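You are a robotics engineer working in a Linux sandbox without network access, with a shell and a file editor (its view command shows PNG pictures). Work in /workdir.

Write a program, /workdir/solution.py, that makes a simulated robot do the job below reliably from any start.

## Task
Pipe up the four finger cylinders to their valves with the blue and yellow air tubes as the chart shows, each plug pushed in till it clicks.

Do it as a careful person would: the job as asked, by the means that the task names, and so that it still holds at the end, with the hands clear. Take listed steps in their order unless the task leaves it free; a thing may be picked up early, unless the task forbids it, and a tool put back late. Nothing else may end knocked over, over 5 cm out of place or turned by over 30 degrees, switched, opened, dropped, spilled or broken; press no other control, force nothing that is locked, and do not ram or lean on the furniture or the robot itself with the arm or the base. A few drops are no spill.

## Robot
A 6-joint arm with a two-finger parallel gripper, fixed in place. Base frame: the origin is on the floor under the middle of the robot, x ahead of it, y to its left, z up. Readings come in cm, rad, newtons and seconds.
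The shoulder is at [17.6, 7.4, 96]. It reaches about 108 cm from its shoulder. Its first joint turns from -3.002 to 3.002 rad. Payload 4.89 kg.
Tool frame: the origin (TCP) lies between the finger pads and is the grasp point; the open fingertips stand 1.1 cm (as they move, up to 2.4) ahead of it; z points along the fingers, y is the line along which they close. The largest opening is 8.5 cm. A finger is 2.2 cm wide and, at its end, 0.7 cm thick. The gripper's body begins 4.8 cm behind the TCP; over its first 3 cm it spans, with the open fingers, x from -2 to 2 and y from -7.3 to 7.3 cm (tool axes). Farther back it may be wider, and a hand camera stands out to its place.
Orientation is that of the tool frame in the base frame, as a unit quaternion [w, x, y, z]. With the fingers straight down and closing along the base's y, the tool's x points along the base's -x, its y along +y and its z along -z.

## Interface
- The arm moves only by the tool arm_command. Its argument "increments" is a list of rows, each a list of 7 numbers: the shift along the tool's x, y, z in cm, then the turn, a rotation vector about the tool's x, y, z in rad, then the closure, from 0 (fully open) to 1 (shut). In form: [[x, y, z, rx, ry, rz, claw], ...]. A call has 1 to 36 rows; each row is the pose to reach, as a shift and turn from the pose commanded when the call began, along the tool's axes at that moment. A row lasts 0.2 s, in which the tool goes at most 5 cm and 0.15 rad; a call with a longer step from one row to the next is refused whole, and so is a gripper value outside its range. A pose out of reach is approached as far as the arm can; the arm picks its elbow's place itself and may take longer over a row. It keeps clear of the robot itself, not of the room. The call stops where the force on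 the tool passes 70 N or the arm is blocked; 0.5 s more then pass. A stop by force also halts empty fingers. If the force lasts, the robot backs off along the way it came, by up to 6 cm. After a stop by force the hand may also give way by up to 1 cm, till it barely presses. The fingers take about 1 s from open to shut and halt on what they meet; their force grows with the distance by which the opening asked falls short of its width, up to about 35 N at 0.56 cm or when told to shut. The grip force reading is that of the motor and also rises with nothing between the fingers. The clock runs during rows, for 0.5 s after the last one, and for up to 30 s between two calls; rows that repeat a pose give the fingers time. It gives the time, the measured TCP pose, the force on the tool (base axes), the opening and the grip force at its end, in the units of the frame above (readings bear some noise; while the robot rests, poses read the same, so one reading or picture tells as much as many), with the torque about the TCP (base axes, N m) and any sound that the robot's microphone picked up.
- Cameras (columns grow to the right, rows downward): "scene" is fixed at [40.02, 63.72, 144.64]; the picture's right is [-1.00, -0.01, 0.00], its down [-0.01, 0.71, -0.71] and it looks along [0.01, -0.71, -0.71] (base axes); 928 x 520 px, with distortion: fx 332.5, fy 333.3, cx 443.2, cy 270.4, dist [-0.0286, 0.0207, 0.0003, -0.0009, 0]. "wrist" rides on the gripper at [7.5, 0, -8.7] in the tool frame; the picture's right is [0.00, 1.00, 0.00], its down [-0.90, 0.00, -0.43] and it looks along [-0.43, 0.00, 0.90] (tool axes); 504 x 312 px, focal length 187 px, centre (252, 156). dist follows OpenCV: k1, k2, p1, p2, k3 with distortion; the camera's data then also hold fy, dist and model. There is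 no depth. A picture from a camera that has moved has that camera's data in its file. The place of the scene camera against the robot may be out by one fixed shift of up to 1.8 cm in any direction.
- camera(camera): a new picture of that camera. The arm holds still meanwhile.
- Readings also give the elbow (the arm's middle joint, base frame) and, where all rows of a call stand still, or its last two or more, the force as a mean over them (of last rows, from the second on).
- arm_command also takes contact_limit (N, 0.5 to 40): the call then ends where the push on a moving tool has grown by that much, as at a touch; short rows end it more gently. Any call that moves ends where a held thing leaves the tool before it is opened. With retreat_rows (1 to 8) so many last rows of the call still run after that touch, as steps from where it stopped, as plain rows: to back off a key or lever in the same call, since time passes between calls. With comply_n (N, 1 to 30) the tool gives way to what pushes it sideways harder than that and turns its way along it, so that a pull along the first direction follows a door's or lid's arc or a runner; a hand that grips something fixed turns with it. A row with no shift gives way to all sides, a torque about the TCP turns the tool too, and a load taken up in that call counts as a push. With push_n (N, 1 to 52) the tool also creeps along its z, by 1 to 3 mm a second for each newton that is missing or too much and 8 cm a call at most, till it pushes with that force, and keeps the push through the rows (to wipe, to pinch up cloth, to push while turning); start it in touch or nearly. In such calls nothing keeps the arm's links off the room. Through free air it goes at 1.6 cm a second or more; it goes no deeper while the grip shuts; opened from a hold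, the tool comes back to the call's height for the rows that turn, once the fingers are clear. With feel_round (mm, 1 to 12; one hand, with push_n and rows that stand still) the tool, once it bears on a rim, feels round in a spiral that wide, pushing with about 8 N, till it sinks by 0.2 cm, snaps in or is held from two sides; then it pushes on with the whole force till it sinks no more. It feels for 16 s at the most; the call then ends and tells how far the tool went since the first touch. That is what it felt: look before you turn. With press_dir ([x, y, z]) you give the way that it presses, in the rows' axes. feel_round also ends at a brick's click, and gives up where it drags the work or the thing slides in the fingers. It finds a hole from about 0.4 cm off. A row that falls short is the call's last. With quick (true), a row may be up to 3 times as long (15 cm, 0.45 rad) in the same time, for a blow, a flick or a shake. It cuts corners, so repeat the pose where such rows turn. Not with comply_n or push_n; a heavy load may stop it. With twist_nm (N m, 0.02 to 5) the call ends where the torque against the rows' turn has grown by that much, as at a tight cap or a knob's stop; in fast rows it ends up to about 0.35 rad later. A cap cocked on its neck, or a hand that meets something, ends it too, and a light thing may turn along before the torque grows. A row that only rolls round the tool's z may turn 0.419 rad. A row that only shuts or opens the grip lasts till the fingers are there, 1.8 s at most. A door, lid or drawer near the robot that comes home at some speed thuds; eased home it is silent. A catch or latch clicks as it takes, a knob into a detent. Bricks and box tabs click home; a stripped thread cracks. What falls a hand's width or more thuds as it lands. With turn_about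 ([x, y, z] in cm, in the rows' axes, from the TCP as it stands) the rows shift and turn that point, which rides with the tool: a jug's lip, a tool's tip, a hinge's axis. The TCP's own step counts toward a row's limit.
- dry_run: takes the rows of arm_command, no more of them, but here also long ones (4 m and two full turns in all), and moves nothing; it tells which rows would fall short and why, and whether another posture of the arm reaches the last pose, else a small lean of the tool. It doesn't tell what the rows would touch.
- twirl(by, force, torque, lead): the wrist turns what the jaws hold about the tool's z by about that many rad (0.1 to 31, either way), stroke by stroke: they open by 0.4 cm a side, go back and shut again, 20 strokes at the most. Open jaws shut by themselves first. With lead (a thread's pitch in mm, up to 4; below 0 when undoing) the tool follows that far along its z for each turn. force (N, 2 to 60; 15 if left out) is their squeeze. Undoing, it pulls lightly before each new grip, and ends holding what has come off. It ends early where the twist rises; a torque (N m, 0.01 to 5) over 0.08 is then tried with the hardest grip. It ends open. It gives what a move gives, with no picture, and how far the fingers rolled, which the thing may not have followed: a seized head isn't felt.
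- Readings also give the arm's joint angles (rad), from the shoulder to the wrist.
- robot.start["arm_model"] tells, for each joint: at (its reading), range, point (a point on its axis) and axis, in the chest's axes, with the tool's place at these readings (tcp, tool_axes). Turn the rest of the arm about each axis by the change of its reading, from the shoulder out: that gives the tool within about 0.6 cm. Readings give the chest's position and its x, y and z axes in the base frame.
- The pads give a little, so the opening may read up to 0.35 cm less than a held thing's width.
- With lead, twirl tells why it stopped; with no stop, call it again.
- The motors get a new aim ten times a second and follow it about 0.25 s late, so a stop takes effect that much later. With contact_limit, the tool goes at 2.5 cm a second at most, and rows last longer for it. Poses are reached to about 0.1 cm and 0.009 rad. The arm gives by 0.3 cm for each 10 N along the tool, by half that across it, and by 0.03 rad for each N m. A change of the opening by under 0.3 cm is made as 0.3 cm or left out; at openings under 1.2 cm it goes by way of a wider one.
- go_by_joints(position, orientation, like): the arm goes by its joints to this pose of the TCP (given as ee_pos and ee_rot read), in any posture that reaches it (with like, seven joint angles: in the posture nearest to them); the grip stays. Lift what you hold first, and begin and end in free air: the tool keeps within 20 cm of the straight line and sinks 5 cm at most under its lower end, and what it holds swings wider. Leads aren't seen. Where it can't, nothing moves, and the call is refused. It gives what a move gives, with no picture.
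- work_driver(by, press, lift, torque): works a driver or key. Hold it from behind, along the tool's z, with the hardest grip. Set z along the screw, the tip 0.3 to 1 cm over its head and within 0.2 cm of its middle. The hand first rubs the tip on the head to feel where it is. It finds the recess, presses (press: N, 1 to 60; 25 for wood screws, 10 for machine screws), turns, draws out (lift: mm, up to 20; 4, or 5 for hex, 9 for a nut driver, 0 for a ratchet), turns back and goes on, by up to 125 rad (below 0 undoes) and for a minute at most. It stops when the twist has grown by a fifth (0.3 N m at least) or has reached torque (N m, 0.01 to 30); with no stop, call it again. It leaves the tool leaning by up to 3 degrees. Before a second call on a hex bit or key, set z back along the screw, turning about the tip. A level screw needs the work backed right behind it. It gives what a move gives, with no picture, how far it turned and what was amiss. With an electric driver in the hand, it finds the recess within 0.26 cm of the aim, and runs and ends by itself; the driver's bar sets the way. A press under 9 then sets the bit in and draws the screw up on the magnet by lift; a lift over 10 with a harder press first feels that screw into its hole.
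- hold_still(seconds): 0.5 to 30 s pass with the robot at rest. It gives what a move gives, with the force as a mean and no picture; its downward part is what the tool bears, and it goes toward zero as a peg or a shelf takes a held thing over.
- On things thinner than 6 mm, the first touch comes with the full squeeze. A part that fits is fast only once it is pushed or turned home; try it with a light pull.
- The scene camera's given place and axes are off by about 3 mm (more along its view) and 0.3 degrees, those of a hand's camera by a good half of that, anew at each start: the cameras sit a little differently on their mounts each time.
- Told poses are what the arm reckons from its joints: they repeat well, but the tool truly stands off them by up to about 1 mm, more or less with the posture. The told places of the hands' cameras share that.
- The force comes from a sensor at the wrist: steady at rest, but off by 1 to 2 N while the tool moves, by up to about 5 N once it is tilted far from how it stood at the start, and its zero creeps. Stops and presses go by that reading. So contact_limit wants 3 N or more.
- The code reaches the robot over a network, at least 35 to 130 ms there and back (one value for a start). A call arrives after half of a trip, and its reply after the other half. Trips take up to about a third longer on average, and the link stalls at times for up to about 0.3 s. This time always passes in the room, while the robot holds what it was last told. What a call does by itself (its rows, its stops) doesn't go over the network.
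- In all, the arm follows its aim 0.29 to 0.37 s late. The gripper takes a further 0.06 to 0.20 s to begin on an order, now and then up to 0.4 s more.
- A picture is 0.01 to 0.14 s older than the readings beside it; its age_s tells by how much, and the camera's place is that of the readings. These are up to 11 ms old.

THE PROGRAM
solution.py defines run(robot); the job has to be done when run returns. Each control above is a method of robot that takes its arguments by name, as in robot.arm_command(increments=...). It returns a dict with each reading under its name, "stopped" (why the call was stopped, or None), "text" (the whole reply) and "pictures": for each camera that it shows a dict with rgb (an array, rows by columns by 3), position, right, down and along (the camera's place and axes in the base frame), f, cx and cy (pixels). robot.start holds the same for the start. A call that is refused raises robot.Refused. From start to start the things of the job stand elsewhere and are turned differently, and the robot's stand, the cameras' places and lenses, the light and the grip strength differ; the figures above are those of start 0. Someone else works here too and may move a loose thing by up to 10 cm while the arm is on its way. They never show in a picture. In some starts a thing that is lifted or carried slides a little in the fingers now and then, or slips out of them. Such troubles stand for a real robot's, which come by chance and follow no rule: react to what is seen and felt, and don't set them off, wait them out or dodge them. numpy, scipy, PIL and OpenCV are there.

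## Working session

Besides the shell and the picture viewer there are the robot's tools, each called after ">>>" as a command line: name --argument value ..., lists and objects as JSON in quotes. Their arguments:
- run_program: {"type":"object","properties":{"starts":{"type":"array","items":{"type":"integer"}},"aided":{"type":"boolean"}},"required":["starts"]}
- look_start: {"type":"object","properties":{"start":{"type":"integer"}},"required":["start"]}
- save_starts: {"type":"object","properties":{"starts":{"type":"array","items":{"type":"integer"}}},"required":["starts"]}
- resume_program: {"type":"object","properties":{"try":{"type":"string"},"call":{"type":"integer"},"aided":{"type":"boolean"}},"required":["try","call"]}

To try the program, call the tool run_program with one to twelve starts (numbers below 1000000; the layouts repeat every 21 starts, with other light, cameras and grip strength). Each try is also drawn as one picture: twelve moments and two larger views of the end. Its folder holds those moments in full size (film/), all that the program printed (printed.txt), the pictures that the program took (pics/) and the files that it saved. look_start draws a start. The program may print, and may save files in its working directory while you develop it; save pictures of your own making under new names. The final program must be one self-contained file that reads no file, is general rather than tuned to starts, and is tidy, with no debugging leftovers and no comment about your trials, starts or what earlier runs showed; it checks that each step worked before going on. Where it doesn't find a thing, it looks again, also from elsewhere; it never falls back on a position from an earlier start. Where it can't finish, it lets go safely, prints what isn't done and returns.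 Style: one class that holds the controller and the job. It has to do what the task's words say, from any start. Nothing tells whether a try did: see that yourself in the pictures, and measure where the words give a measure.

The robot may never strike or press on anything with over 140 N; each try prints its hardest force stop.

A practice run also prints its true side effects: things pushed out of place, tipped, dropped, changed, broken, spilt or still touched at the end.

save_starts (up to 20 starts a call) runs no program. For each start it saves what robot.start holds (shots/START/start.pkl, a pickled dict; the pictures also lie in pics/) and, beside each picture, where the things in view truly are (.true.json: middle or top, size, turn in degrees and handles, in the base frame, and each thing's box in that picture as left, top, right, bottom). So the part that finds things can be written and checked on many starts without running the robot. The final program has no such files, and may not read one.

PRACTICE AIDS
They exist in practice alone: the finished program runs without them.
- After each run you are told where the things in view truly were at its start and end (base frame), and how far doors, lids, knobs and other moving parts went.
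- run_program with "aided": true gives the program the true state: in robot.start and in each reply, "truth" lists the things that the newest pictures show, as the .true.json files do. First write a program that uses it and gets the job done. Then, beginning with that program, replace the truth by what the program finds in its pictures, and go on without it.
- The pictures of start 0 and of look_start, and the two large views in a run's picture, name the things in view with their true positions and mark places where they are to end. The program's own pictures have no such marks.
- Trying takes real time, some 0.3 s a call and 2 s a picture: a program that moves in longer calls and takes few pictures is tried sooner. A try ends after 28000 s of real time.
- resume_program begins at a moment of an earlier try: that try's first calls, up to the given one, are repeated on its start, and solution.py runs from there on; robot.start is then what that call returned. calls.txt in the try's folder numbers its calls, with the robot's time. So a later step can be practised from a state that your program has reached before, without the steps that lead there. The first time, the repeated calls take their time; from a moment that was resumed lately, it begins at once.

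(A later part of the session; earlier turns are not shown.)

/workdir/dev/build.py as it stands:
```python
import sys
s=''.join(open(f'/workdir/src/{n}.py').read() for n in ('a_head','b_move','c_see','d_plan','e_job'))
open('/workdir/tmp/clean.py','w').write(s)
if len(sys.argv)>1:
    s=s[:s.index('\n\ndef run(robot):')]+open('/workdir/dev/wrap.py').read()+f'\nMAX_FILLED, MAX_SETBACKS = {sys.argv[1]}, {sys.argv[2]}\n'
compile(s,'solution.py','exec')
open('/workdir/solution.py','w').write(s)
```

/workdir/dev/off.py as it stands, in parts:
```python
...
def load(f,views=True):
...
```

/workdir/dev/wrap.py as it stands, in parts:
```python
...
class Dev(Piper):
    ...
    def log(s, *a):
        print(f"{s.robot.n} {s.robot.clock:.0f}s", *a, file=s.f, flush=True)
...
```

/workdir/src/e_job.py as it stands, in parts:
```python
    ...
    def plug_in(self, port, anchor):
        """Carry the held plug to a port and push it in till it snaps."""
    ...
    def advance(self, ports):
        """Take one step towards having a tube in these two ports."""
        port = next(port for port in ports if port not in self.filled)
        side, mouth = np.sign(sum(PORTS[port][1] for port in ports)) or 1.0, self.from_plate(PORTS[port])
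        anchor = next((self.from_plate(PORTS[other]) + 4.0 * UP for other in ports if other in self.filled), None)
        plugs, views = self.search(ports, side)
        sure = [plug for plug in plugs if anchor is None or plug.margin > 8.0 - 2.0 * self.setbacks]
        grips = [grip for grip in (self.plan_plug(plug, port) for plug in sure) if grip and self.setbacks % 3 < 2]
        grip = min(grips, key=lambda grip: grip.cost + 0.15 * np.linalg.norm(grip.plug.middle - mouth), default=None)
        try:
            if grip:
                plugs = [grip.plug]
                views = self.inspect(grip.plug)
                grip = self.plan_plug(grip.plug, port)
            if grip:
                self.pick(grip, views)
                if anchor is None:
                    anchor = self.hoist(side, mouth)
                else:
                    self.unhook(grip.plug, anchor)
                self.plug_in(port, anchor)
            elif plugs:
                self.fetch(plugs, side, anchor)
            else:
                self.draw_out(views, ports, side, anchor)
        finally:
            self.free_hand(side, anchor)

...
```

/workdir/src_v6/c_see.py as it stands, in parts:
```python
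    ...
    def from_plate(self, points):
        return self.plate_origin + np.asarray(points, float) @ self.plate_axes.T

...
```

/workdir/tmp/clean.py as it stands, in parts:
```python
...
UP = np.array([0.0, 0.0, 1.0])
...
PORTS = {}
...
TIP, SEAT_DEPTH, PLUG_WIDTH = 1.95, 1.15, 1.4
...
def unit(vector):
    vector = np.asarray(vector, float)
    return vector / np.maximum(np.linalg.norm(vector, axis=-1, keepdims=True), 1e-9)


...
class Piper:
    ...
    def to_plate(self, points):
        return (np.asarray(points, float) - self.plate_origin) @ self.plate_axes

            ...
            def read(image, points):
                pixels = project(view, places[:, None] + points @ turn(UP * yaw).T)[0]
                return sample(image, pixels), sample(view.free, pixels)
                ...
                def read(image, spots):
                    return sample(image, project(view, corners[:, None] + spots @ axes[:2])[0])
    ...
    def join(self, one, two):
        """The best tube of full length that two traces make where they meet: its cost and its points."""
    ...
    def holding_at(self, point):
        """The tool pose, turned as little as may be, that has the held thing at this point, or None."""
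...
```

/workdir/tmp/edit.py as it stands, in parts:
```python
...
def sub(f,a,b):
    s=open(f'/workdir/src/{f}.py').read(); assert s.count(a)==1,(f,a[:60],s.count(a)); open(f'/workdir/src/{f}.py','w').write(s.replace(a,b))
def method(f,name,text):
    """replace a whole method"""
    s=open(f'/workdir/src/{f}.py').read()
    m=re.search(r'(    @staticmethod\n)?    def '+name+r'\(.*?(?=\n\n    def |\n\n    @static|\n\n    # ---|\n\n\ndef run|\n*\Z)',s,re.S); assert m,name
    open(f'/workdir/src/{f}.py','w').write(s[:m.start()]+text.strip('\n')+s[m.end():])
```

View /workdir/tmp/a.png

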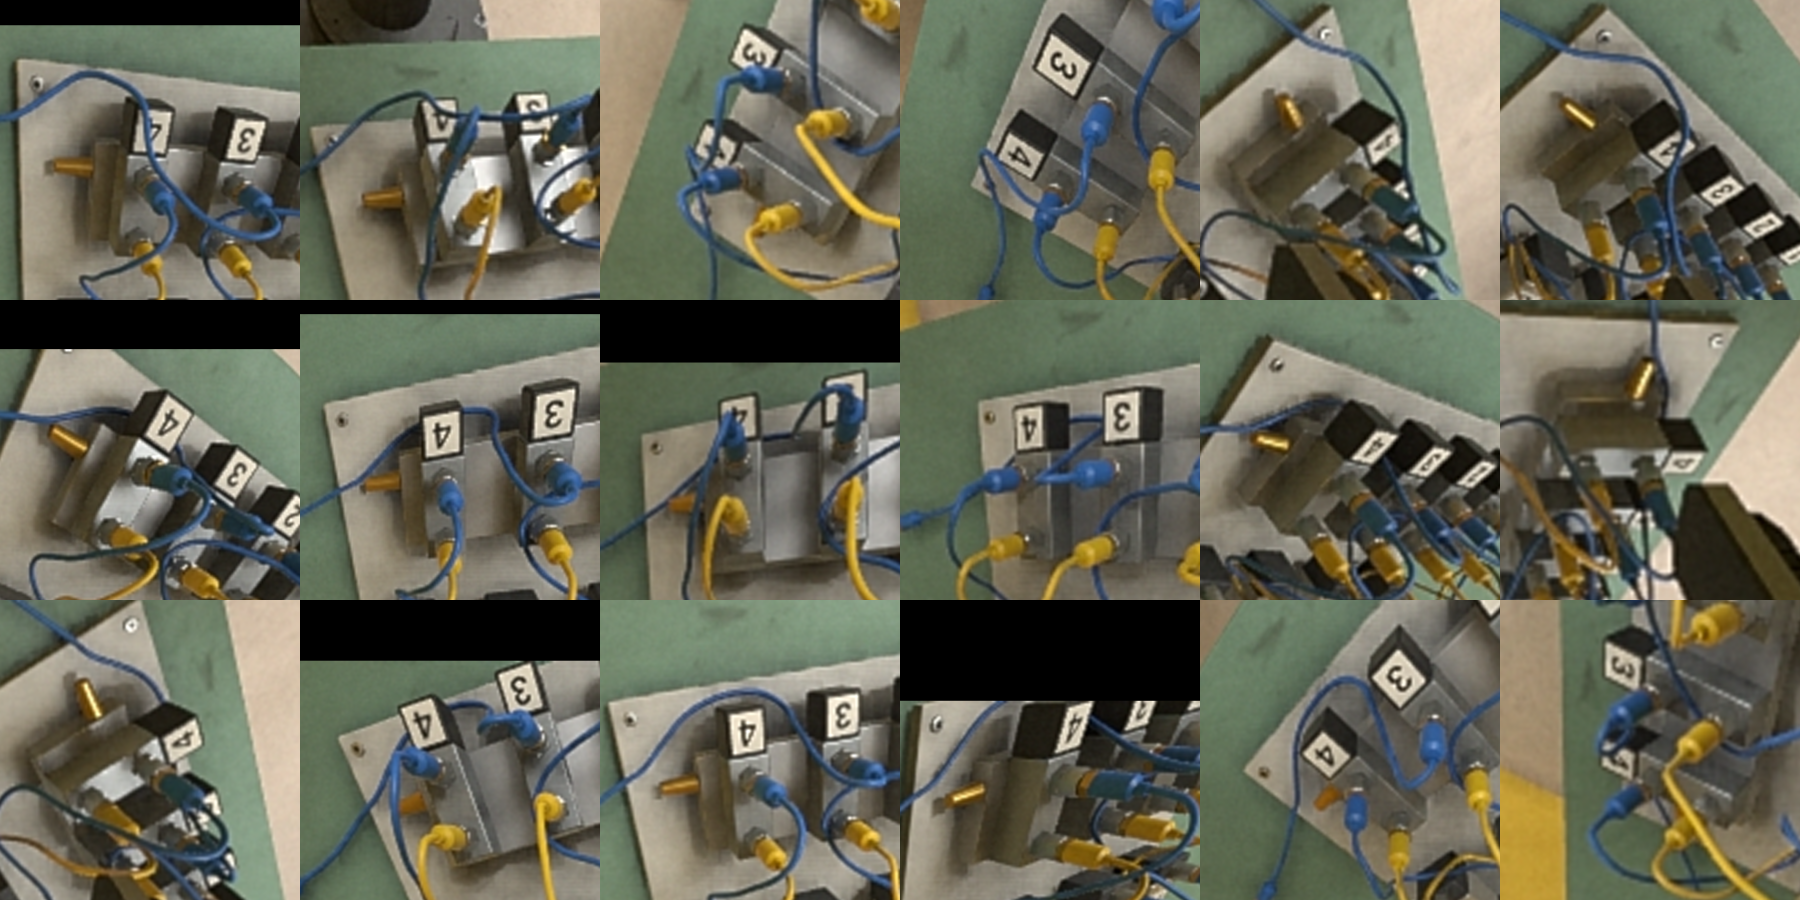

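```bash
cd /workdir; cat dev/exp.py; cat tmp/body1.py; awk '$1>=630 && $1<=820' runs/021_start107/log.txt | grep -v refit | cut -c1-180
```

```text
"""usage: exp.py body.py run:call:port ...  -> solution.py that runs body's trial(P, port, yaw) from a 'hold' moment"""
import sys,base64,re; sys.path.insert(0,'/workdir/dev')
from off import *
states={}
for a in sys.argv[2:]:
    d,n,p=a.split(':'); f=[f for f in sorted(glob.glob(f'/workdir/runs/{d}/d_*_stock.pkl')) if int(f.split('/d_')[1][:4])<=int(n)][-1]
    P,_,D=load(f,False); port=(p[0],'blue' if p[1]=='b' else 'yellow')
    clock=float([l for l in open(f'/workdir/runs/{d}/calls.txt') if l.split()[0]==n][0].split()[1])
    plugs=[dict(port=q.port,colour=q.colour,middle=q.middle.tolist(),axis=q.axis.tolist(),tube=q.tube.tolist()) for q in P.plugs if q.port and q.port!=P.partner[port]]
    states[clock]=dict(port=port,plugs=plugs,filled=P.filled,partner=P.partner,arrays={k:getattr(P,k).tolist() for k in ('plate_origin','plate_axes','mount_error','chart_corner','chart_axes')})
s=''.join(open(f'/workdir/src/{n}.py').read() for n in ('a_head','b_move','c_see','d_plan','e_job'))
s=s[:s.index('\n\ndef run(robot):')]+'\nSTATES='+repr(states)+'''
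np.set_printoptions(precision=2, suppress=True, linewidth=200)
class R:
    def __init__(s, r):
        s.r = r; s.Refused = r.Refused; s.start = r.arm_command(increments=[[0, 0, 0, 0, 0, 0, 1]]); s.start['pictures'] = r.camera(camera='wrist')['pictures']; s.last = s.start
    def __getattr__(s, n):
        def call(**k):
            s.last = getattr(s.r, n)(**k); return s.last
        return call
def run(robot):
    P = Piper(R(robot)); P.opening = 0.0
    S = STATES[min(STATES, key=lambda c: abs(c - P.robot.start['clock']))]
    for k, v in S['arrays'].items(): setattr(P, k, np.array(v))
    P.filled, P.partner, port = S['filled'], S['partner'], S['port']
    P.plugs = [SimpleNamespace(port=q['port'], colour=q['colour'], mate=None, **{k: np.array(q[k]) for k in ('middle', 'axis', 'tube')}) for q in S['plugs']]
    P.held = SimpleNamespace(middle=(P.from_plate(PORTS[port]) + (TIP + 2.0) * UP - P.position) @ P.axes * (1, 0, 1), axis=unit(-UP @ P.axes * (1, 0, 1)), width=PLUG_WIDTH, lead=0.0)
    trial(P, port, np.radians(15) * round(np.arctan2(P.axes[1, 2], P.axes[0, 2]) / np.radians(15)))
'''+open(sys.argv[1]).read()
compile(s,'s','exec'); open('/workdir/solution.py','w').write(s)
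def trial(P, port, yaw):
    mouth = P.from_plate(PORTS[port])
    best = None
    for p in P.plugs:
        for a, b in zip(p.tube, p.tube[1:]):
            for q in np.linspace(a, b, 4) - mouth:
                if -0.5 < q[2] < 4 and (best is None or np.hypot(*q[:2]) < np.hypot(*best[0][:2])): best = q, unit(b - a)
    q, d = best; t = level(d) * np.sign(d[2] + 1e-6); n = np.cross(UP, t); n *= np.sign(n @ q)
    print('crossing', q, 'dir', d, 't', t, 'n', n, 'yaw', np.degrees(yaw))
    pose = lambda o: P.pose_for(P.held, mouth + TIP * UP + o, -UP, heading(yaw))
    ims = []
    def shot(text):
        v = P.picture(); px, dep = project(v, mouth + 0.8 * UP); sc = 300 / (8 * v.focal / dep)
        im = cv2.warpAffine(np.ascontiguousarray(v.rgb[:, :, ::-1]).astype(np.uint8), np.array([[-sc, 0, 150 + px[0] * sc], [0, -sc, 150 + px[1] * sc]]), (300, 300), flags=cv2.INTER_CUBIC)
        cv2.putText(im, text, (3, 14), 0, .5, (0, 0, 255), 1); ims.append(im)
    variants = [('plain', [])]
    for sn in (1, -1):
        variants.append((f'flat{sn}', [-2.0 * sn * n + 2 * UP, -2.0 * sn * n + 0.2 * UP, 0.2 * UP]))
        for st in (1, -1):
            a, b = sn * n, 1.4 * st * t
            variants.append((f'dip{sn},{st}', [-1.8 * a + b + 2 * UP, -1.8 * a + b - UP, 1.2 * a + b - UP, 1.2 * a + b + 0.35 * UP]))
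    for name, path in variants:
        gap = min([P.clearance(*pose(o), PLUG_WIDTH) for o in path], default=9)
        print(name, 'gap', round(gap, 2))
        if gap < 0.1: continue
        stopped = None
        for o in path:
            stopped = stopped or P.glide(*pose(o), 0.5, 6.0)
        if path: shot(name + ' swept')
        if not stopped:
            P.glide(*pose(0.35 * UP), 0.5, 8.0); shot(name + ' over')
            P.glide(P.position - 1.3 * UP, step=0.15, limit=5.0); print('  depth', round(P.depth_in(port), 2), P.robot.last.get('heard')); shot(name + ' in')
        else: print('  stopped')
        P.glide(P.position + 4.5 * UP, step=0.5); P.glide(*pose(3.5 * UP), 1.0)
    while len(ims) % 5: ims.append(ims[0] * 0)
    cv2.imwrite('sheet.png', np.vstack([np.hstack(ims[i:i + 5]) for i in range(0, len(ims), 5)]))
632 1673s stock 6 7s 3b>15m35 15:b[-13.4 -29.6   0.6]y-90p-0f0.88>3bm35
636 1686s pick b[-13.4 -29.6   0.6]y-90p-0 slant 46 cost 0.99 z [ 0.   -0.69 -0.72] held [-0.02  0.    2.88]
644 1707s hold 1.4 err[ 0.1  -0.02  0.01] tilt 90/90
645 1718s   ! None stopped in row 11: the force on the tool changed by as much  F [ 2.4  2.  -3.3] [-18.8 -16.6  24.6]
646 1720s lay_down
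648 1730s laid x[-11.  -28.    0.9]y-80p0
650 1736s rise
651 1744s SETBACK (('3', 'blue'), ('D', 'blue')) the hand met something on its way
651 1744s SEARCH (('3', 'blue'), ('D', 'blue')) filled 15
663 1761s stock 6 6s 3b>15m18 15:b[-10.6 -27.8   0.9]y-87p-21f0.86>3bm18
667 1775s pick b[-10.6 -27.9   0.9]y-86p-15 slant 34 cost 0.21 z [ 0.05 -0.65 -0.76] held [-0.08  0.    2.54]
675 1788s hold 1.52 err[ 0.02 -0.1   0.06] tilt 75/75
676 1796s   ! None stopped in row 8: the force on the tool changed by as much a F [ 1.8  1.7 -1.2] [-14.  -23.6  20.2]
677 1797s lay_down
679 1805s laid x[ -8. -28.   1.]y-60p0
681 1810s rise
682 1819s SETBACK (('3', 'blue'), ('D', 'blue')) the hand met something on its way
682 1819s SEARCH (('3', 'blue'), ('D', 'blue')) filled 15
695 1843s stock 6 6s 3b>15m35 15:b[ -8.  -27.8   0.8]y-76p-13f0.87>3bm35
695 1843s fetch b[ -8.  -27.8   0.8]y-76p-13
695 1843s pinch [-10.2 -21.9   3.2] cost 0.27 lying False lead 6 z [-0.1   0.19 -0.98]
702 1871s pinched 0.32 [-10.22 -21.91   4.56]
702 1871s lay_down
704 1875s laid x[-11.  -25.1   0.7]y-80p-0
706 1881s rise
707 1889s SEARCH (('3', 'blue'), ('D', 'blue')) filled 15
719 1905s stock 6 7s 4b>-m0 Cb>-m0 3b>15m23 15:b[ -8.1 -30.2   0.8]y-69p-16f0.87>3bm23
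723 1918s pick b[ -8.1 -30.2   0.8]y-68p-18 slant 40 cost 0.08 z [ 0.2  -0.48 -0.85] held [0.06 0.   2.6 ]
728 1930s rise
729 1938s SETBACK (('3', 'blue'), ('D', 'blue')) the plug is no longer where it was seen
729 1938s SEARCH (('3', 'blue'), ('D', 'blue')) filled 15
742 1957s stock 6 5s 3b>15m28 15:b[ -8.1 -30.2   0.8]y-70p-18f0.88>3bm28
746 1970s pick b[ -8.1 -30.2   0.8]y-68p-19 slant 40 cost 0.25 z [ 0.33 -0.42 -0.85] held [-0.11  0.    2.74]
754 1982s hold 1.52 err[ 0.09 -0.03  0.  ] tilt 70/72
755 1992s   ! None stopped in row 10: the force on the tool changed by as much  F [ 1.3  0.6 -1.2] [-15.  -19.9  23.2]
756 1994s lay_down
758 2003s laid x[-11.  -31.    1.3]y-80p-0
760 2009s rise
761 2017s SETBACK (('3', 'blue'), ('D', 'blue')) the hand met something on its way
761 2017s SEARCH (('3', 'blue'), ('D', 'blue')) filled 15
773 2034s stock 6 6s 4b>-m0 Cb>-m0 3b>15m9 15:b[-10.9 -31.    0.6]y-82p-0f0.88>3bm9
779 2052s stock 9 8s 4b>-m0 Cb>-m0 3b>15m35 15:b[-10.9 -31.    0.6]y-82p-0f0.87>3bm35
779 2052s fetch b[-10.9 -31.    0.6]y-82p-0
779 2052s pinch [-11.4 -25.1   2.9] cost 0.33 lying True lead 6 z [ 0.05 -0.42 -0.91]
782 2076s   ! None stopped in row 11: the force on the tool changed by as much  F [ 1.  -0.2  1.6] [-11.4 -25.1   2.6]
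785 2081s pinched 0.28 [-11.37 -25.09   4.05]
785 2081s lay_down
787 2084s laid x[-11.  -25.    0.4]y-80p-0
789 2090s rise
790 2098s SEARCH (('3', 'blue'), ('D', 'blue')) filled 15
802 2115s stock 6 5s 4b>-m0 Cb>-m0 3b>15m13 15:b[-10.1 -30.9   0.6]y-80p-0f0.89>3bm13
807 2132s pick b[-10.1 -30.9   0.6]y-79p-0 slant 52 cost 1.77 z [ 0.12 -0.6  -0.79] held [0.17 0.   2.88]
815 2144s hold 1.48 err[ 0.04 -0.16 -0.06] tilt 90/89
816 2157s UNHOOKED [-16.  -16.5  29.1] [ 1.8 -0.3  0.7]
818 2172s hold 1.4 err[ 0.03  0.11 -0.  ] tilt 0/3
```

```bash
cd /workdir; cat > tmp/hook.py <<'E'
import sys; sys.path.insert(0,'/workdir/dev')
from off import *
import re
R=[]
for d in sorted(glob.glob('/workdir/runs/01[349]_start*')+glob.glob('/workdir/runs/02[0-9]_start*')):
    if not os.path.exists(d+'/log.txt'): continue
    L=open(d+'/log.txt').read().split('\n'); stock=None
    for i,l in enumerate(L):
        if ' SEARCH ' in l: ports=eval(l.split('SEARCH ')[1].split(' filled')[0])
        if ' stock ' in l: stock=int(l.split()[0])
        if ' pick ' in l:
            P,_,D=load(f'{d}/d_{stock:04d}_stock.pkl',False)
            s=[p for p in P.plugs if p.port in ports]
            if not s or not s[0].mate or not s[0].port[0].isdigit(): continue
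            t=np.vstack([s[0].tube,s[0].mate.tube[::-1]]); x,y,z=P.to_plate(t).T
            h=((x<-13)&(abs(y)<11))
            rest=[]
            for m in L[i+1:]:
                if 'SEARCH' in m: break
                if any(k in m for k in('SETBACK','stopped','push ','UNHOOK')): rest.append(' '.join(m.split()[2:])[:24])
            if h.any() and z[h].min()<7: R.append((round(z[h].min(),1),d[-12:],l.split()[0],ports[0][0]+ports[0][1][0],' ; '.join(rest)[:150]))
for r in sorted(R): print(*r)
E
OMP_NUM_THREADS=1 python3 tmp/hook.py
```

```text
0.8 021_start107 723 3b SETBACK (('3', 'blue'), 
0.9 020_start107 902 2b push True 0:1.05 0:1.50
1.0 021_start107 667 3b ! None stopped in row 8: ; SETBACK (('3', 'blue'), 
1.0 021_start114 667 3b ! None stopped in row 8: ; SETBACK (('3', 'blue'), 
1.1 021_start114 758 3b UNHOOKED [-19.5 -15.2 29 ; push True 0:1.57
1.3 020_start107 869 2b ! None stopped in row 17 ; SETBACK (('2', 'blue'), 
1.3 021_start107 746 3b ! None stopped in row 10 ; SETBACK (('3', 'blue'), 
1.4 s/013_start0 142 1b push True 0:1.36
1.5 020_start114 519 2b ! None stopped in row 12 ; SETBACK (('2', 'blue'), 
1.5 021_start107 807 3b UNHOOKED [-16. -16.5 29. ; push True 0:1.30
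1.7 020_start107 393 2b ! None stopped in row 11 ; SETBACK (('2', 'blue'), 
1.7 020_start114 488 2b ! None stopped in row 12 ; SETBACK (('2', 'blue'), 
1.8 020_start114 1034 2b ! None stopped in row 12 ; SETBACK (('2', 'blue'), 
1.9 020_start107 335 2b ! None stopped in row 12 ; SETBACK (('2', 'blue'), 
1.9 020_start114 1001 2b ! None stopped in row 12 ; SETBACK (('2', 'blue'), 
1.9 020_start114 431 2b ! None stopped in row 12 ; SETBACK (('2', 'blue'), 
2.1 020_start114 944 2b ! None stopped in row 12 ; SETBACK (('2', 'blue'), 
2.1 021_start114 725 3b ! None stopped in row 11 ; SETBACK (('3', 'blue'), 
2.2 020_start114 913 2b ! None stopped in row 12 ; SETBACK (('2', 'blue'), 
2.4 020_start114 343 2b ! None stopped in row 12 ; SETBACK (('2', 'blue'), 
2.4 s/013_start4 145 1b push True 0:0.95 0:1.33
2.6 020_start107 302 2b ! None stopped in row 13 ; SETBACK (('2', 'blue'), 
2.9 020_start114 399 2b ! None stopped in row 12 ; SETBACK (('2', 'blue'), 
3.2 021_start114 298 2b UNHOOKED [-21.5 13.4 29. ; push True 0:0.91 0:1.33
3.5 s/013_start3 219 1b push True 0:0.95
3.6 020_start114 311 2b ! None stopped in row 13 ; SETBACK (('2', 'blue'), 
3.7 /020_start34 151 1b push True 0:0.89 0:1.27
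3.7 019_start114 658 3b push True 0:1.37
3.8 /020_start31 302 2b push True 0:1.10 0:1.12 
4.2 021_start107 308 2b UNHOOKED [-20.2 14.4 28. ; push True 0:0.92 0:0.95 
4.6 021_start107 636 3b ! None stopped in row 11 ; SETBACK (('3', 'blue'), 
4.8 /014_start28 656 3b push True 0:1.38
4.9 021_start304 297 2b UNHOOKED [-21.7 13.8 28. ; push True 0:1.34
5.3 020_start120 736 3b push True 0:0.84 0:1.26
5.3 021_start301 653 3b UNHOOKED [-19.2 -14.8 28 ; push True 0:1.26
5.3 021_start305 612 3b UNHOOKED [-19.2 -15.1 29 ; push True 0:0.88 0:1.31
5.4 019_start120 705 3b push True 0:0.90 0:1.26
5.7 /014_start28 306 2b push True 0:1.39
5.7 021_start114 635 3b ! None stopped in row 11 ; SETBACK (('3', 'blue'), 
5.8 /014_start27 224 2y push True 0:1.30
5.8 021_start300 229 2y push True 0:1.35
5.9 /019_start27 226 2y push True 0:1.22
5.9 019_start105 807 3b push True 0:1.15
5.9 019_start114 234 2y push True 0:1.22
6.1 019_start108 1014 3b push True 0:1.33
6.1 020_start108 798 3b push True 0:0.86 0:1.26
6.1 020_start114 872 3b push True 0:1.08 0:1.47
6.2 019_start107 745 3b push True 0:0.96 0:1.37
6.4 019_start107 300 2b push True 0:1.00 0:1.45
6.4 020_start107 831 3b push True 0:1.27
6.5 /019_start28 305 2b push True 0:1.39
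6.5 021_start306 746 3b push True 0:0.79 0:0.79 
6.6 /020_start28 300 2b push True 0:0.93 0:1.35
```

```bash
cd /workdir; cat > tmp/e_hook2.py <<'E'
import sys; sys.path.insert(0,'/workdir/tmp')
from edit import *
method('e_job','unhook','''
    def unhook(self, plug, side, anchor):
        """Swing the held plug out to the front and up, where its tube may have slipped under a valve's coil."""
        x, y, z = self.to_plate(np.vstack([plug.tube, plug.mate.tube]) if plug.mate else plug.tube).T
        if self.setbacks % 2 or ((x < -13.0) & (np.abs(y) < 11.0) & (z < 4.0)).any():
            for direction in ((-0.75, 0.66 * side, -0.15), (-0.75, 0.5 * side, 0.45), (-0.4, 0.3 * side, 0.85)):
                pose = self.holding_at(anchor + 25.0 * self.plate_axes @ unit(direction))
                if pose:
                    self.travel(*pose, anchor)
''')
sub('e_job','self.unhook(grip.plug, anchor)','self.unhook(grip.plug, side, anchor)')
E
python3 tmp/e_hook2.py
cat > tmp/body2.py <<'E'
def trial(P, port, yaw):
    slant, middle = {1775: (52, (0.17, 0, 2.88)), 1686: (46, (-0.02, 0, 2.88)), 1788: (34, (-0.08, 0, 2.54)), 893: (52, (0.17, 0, 2.88))}[min((1775, 1686, 1788, 893), key=lambda c: abs(c - P.robot.start['clock']))]
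    P.held = SimpleNamespace(middle=np.array(middle), axis=np.array([np.sin(np.radians(slant)), 0, np.cos(np.radians(slant))]), width=PLUG_WIDTH, lead=0.0)
    anchor = P.from_plate(PORTS[P.partner[port]]) + 4 * UP; P.setbacks = 1; P.checked = len(P.sounds)
    travel = P.travel
    def t(*a, **k):
        try: travel(*a, **k)
        finally: print('at', P.to_plate(P.position), P.force, P.width, P.robot.last['clock'])
    P.travel = t
    try:
        P.unhook(SimpleNamespace(tube=np.zeros((1, 3)), mate=None), np.sign(PORTS[port][1]), anchor)
        P.plug_in(port, anchor); print('in', [s for s in P.sounds if s and s != 'None'])
    except Setback as e: print('setback', e)
E
OMP_NUM_THREADS=1 python3 dev/exp.py tmp/body2.py 021_start114:676:Db 021_start114:644:Db 021_start107:675:Db 020_start114:350:Ab; grep -n "def from_plate" -A8 src/c_see.py
```

```text
36:    def from_plate(self, points):
37-        return self.plate_origin + np.asarray(points, float) @ self.plate_axes.T
38-
39-    def to_plate(self, points):
40-        return (np.asarray(points, float) - self.plate_origin) @ self.plate_axes
41-
42-    def set_plate(self, x, y, z, yaw):
43-        self.plate_origin, self.plate_axes = np.array([x, y, z]), turn(UP * yaw)
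44-
```

>>> resume_program --try "020_start114" --call 350 --aided true

```text
start 114: the program ran to its end; ended at 964 s after 18 calls; force stops 0; side effects: none; picture: runs/022_start114/film.png
truly, at the start (base frame, cm): blue air tube middle [59.4, 29.0, 74.3]; blue tube plug middle [55.0, 18.8, 74.7], turned -12.0 degrees; blue tube plug middle [59.1, 17.9, 74.7], turned -12.0 degrees; blue air tube middle [72.1, 31.1, 74.3]; blue tube plug middle [72.5, 20.7, 74.7], turned 15.0 degrees; blue tube plug middle [75.5, 20.2, 74.7], turned 12.0 degrees; blue air tube middle [63.8, -38.7, 74.4]; blue tube plug middle [61.9, -27.9, 74.7], turned 2.0 degrees; blue tube plug middle [65.6, -27.7, 74.7], turned -1.0 degrees; blue air tube middle [77.5, -39.5, 74.3]; blue tube plug middle [80.6, -28.9, 74.7], turned -27.0 degrees; blue tube plug middle [84.4, -30.8, 74.7], turned -27.0 degrees; yellow air tube middle [62.2, 29.3, 74.7]; yellow tube plug middle [61.8, 18.8, 74.8], turned -101.0 degrees; yellow tube plug middle [66.0, 19.2, 74.7], turned -155.0 degrees; yellow air tube middle [81.6, 30.3, 74.3]
truly, at the end (base frame, cm): blue air tube middle [64.8, -3.3, 84.3]; blue tube plug middle [72.7, -0.8, 81.8], turned 15.0 degrees; blue tube plug middle [60.3, 4.5, 82.2], turned 180.0 degrees; blue air tube middle [63.1, 6.6, 84.6]; blue tube plug middle [60.3, -1.8, 82.2], turned -150.0 degrees; blue tube plug middle [72.7, 7.6, 81.8], turned 138.0 degrees; blue air tube middle [63.8, -38.7, 74.4]; blue tube plug middle [61.9, -27.9, 74.7], turned 2.0 degrees; blue tube plug middle [65.6, -27.7, 74.7], turned -1.0 degrees; blue air tube middle [77.5, -39.5, 74.3]; blue tube plug middle [80.6, -28.9, 74.7], turned -27.0 degrees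; blue tube plug middle [84.4, -30.8, 74.7], turned -27.0 degrees; yellow air tube middle [71.9, 2.8, 82.4]; yellow tube plug middle [79.9, -0.8, 81.8], turned -31.0 degrees; yellow tube plug middle [64.3, 4.6, 82.2], turned -1.0 degrees; yellow air tube middle [69.4, 5.7, 84.8]
at [-29.27  17.84   9.8 ] [ 1.2  1.4 -1.3] 1.52 906.5
at [-29.31  13.93  24.7 ] [ 0.6  1.5 -1.3] 1.52 913.3
at [-20.83   9.1   35.  ] [ 0.7  0.6 -0.8] 1.52 919.7
at [ 1.91 16.11 15.  ] [ 1.1 -2.   3.8] 1.52 936.2
at [-3.84 20.63 14.72] [ 0.4 -2.3  3.4] 2.48 958.3
at [-3.9  20.62 27.92] [ 1.5 -1.3  3.2] 2.48 964.3
in ['snap']
```

>>> resume_program --try "021_start114" --call 676 --aided true

```text
start 114: the program ran to its end; ended at 1839 s after 14 calls; force stops 0; side effects: none; picture: runs/023_start114/film.png
truly, at the start (base frame, cm): blue air tube middle [59.4, 29.0, 74.3]; blue tube plug middle [55.0, 18.8, 74.7], turned -12.0 degrees; blue tube plug middle [59.1, 17.9, 74.7], turned -12.0 degrees; blue air tube middle [72.1, 31.1, 74.3]; blue tube plug middle [72.5, 20.7, 74.7], turned 15.0 degrees; blue tube plug middle [75.5, 20.2, 74.7], turned 12.0 degrees; blue air tube middle [63.8, -38.7, 74.4]; blue tube plug middle [61.9, -27.9, 74.7], turned 2.0 degrees; blue tube plug middle [65.6, -27.7, 74.7], turned -1.0 degrees; blue air tube middle [77.5, -39.5, 74.3]; blue tube plug middle [80.6, -28.9, 74.7], turned -27.0 degrees; blue tube plug middle [84.4, -30.8, 74.7], turned -27.0 degrees; yellow air tube middle [62.2, 29.3, 74.7]; yellow tube plug middle [61.8, 18.8, 74.8], turned -101.0 degrees; yellow tube plug middle [66.0, 19.2, 74.7], turned -155.0 degrees; yellow air tube middle [81.6, 30.3, 74.3]
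truly, at the end (base frame, cm): blue air tube middle [64.8, -3.8, 83.5]; blue tube plug middle [72.7, -0.9, 81.8], turned 15.0 degrees; blue tube plug middle [60.3, 4.5, 82.2], turned 178.0 degrees; blue air tube middle [65.0, 5.8, 83.8]; blue tube plug middle [60.3, -1.8, 82.2], turned -135.0 degrees; blue tube plug middle [72.7, 7.6, 81.8], turned 164.0 degrees; blue air tube middle [67.8, -13.9, 83.0]; blue tube plug middle [60.3, -14.5, 82.3], turned 1.0 degrees; blue tube plug middle [72.7, -9.2, 81.8], turned 28.0 degrees; blue air tube middle [66.3, -14.9, 86.8]; blue tube plug middle [60.3, -8.2, 82.2], turned -2.0 degrees; blue tube plug middle [72.7, -17.6, 81.8], turned 45.0 degrees; yellow air tube middle [72.0, 2.9, 82.6]; yellow tube plug middle [79.9, -0.8, 81.8], turned -31.0 degrees; yellow tube plug middle [64.3, 4.6, 82.2], turned -1.0 degrees; yellow air tube middle [69.3, 5.7, 84.7]
at [-30.54 -17.64   9.81] [ 1.9 -1.7  0.8] 1.4 1788.6
at [-30.68 -13.71  24.67] [ 0.2 -1.3  0.7] 1.4 1795.5
at [-22.08  -9.02  35.09] [ 0.4 -1.3  1. ] 1.4 1801.9
at [  0.71 -14.77  12.94] [ 2.7  2.3 -0.8] 1.4 1819.1
at [  0.76 -21.78  15.14] [ 2.7  2.7 -0.4] 2.48 1833.0
at [  0.76 -21.81  27.94] [ 3.   2.7 -0.8] 2.48 1838.8
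in ['snap']
```

```bash
cd /workdir && export OMP_NUM_THREADS=1 && python3 dev/build.py && python3 tmp/lint.py; wc -l solution.py; python3 -c "import ast;ast.parse(open('solution.py').read())"; cp solution.py tmp/sol_024.py
```

```text
once: ['__init__']
nodoc ['unit', 'turn', 'heading', 'angle_between', 'run', '__init__', 'set_grip', 'picture', 'from_plate', 'to_plate', 'set_plate', 'hidden_by_plate', 'heard', 'best', 'report', 'scores', 'misfit', 'sound', 'length', 'poses', 'sight', 'cheapest', 'grips', 'read', 'misfit', 'slopes', 'read', 'read']
1673 lines; over120: 0 max 120
attr never read {None}
1672 solution.py
```

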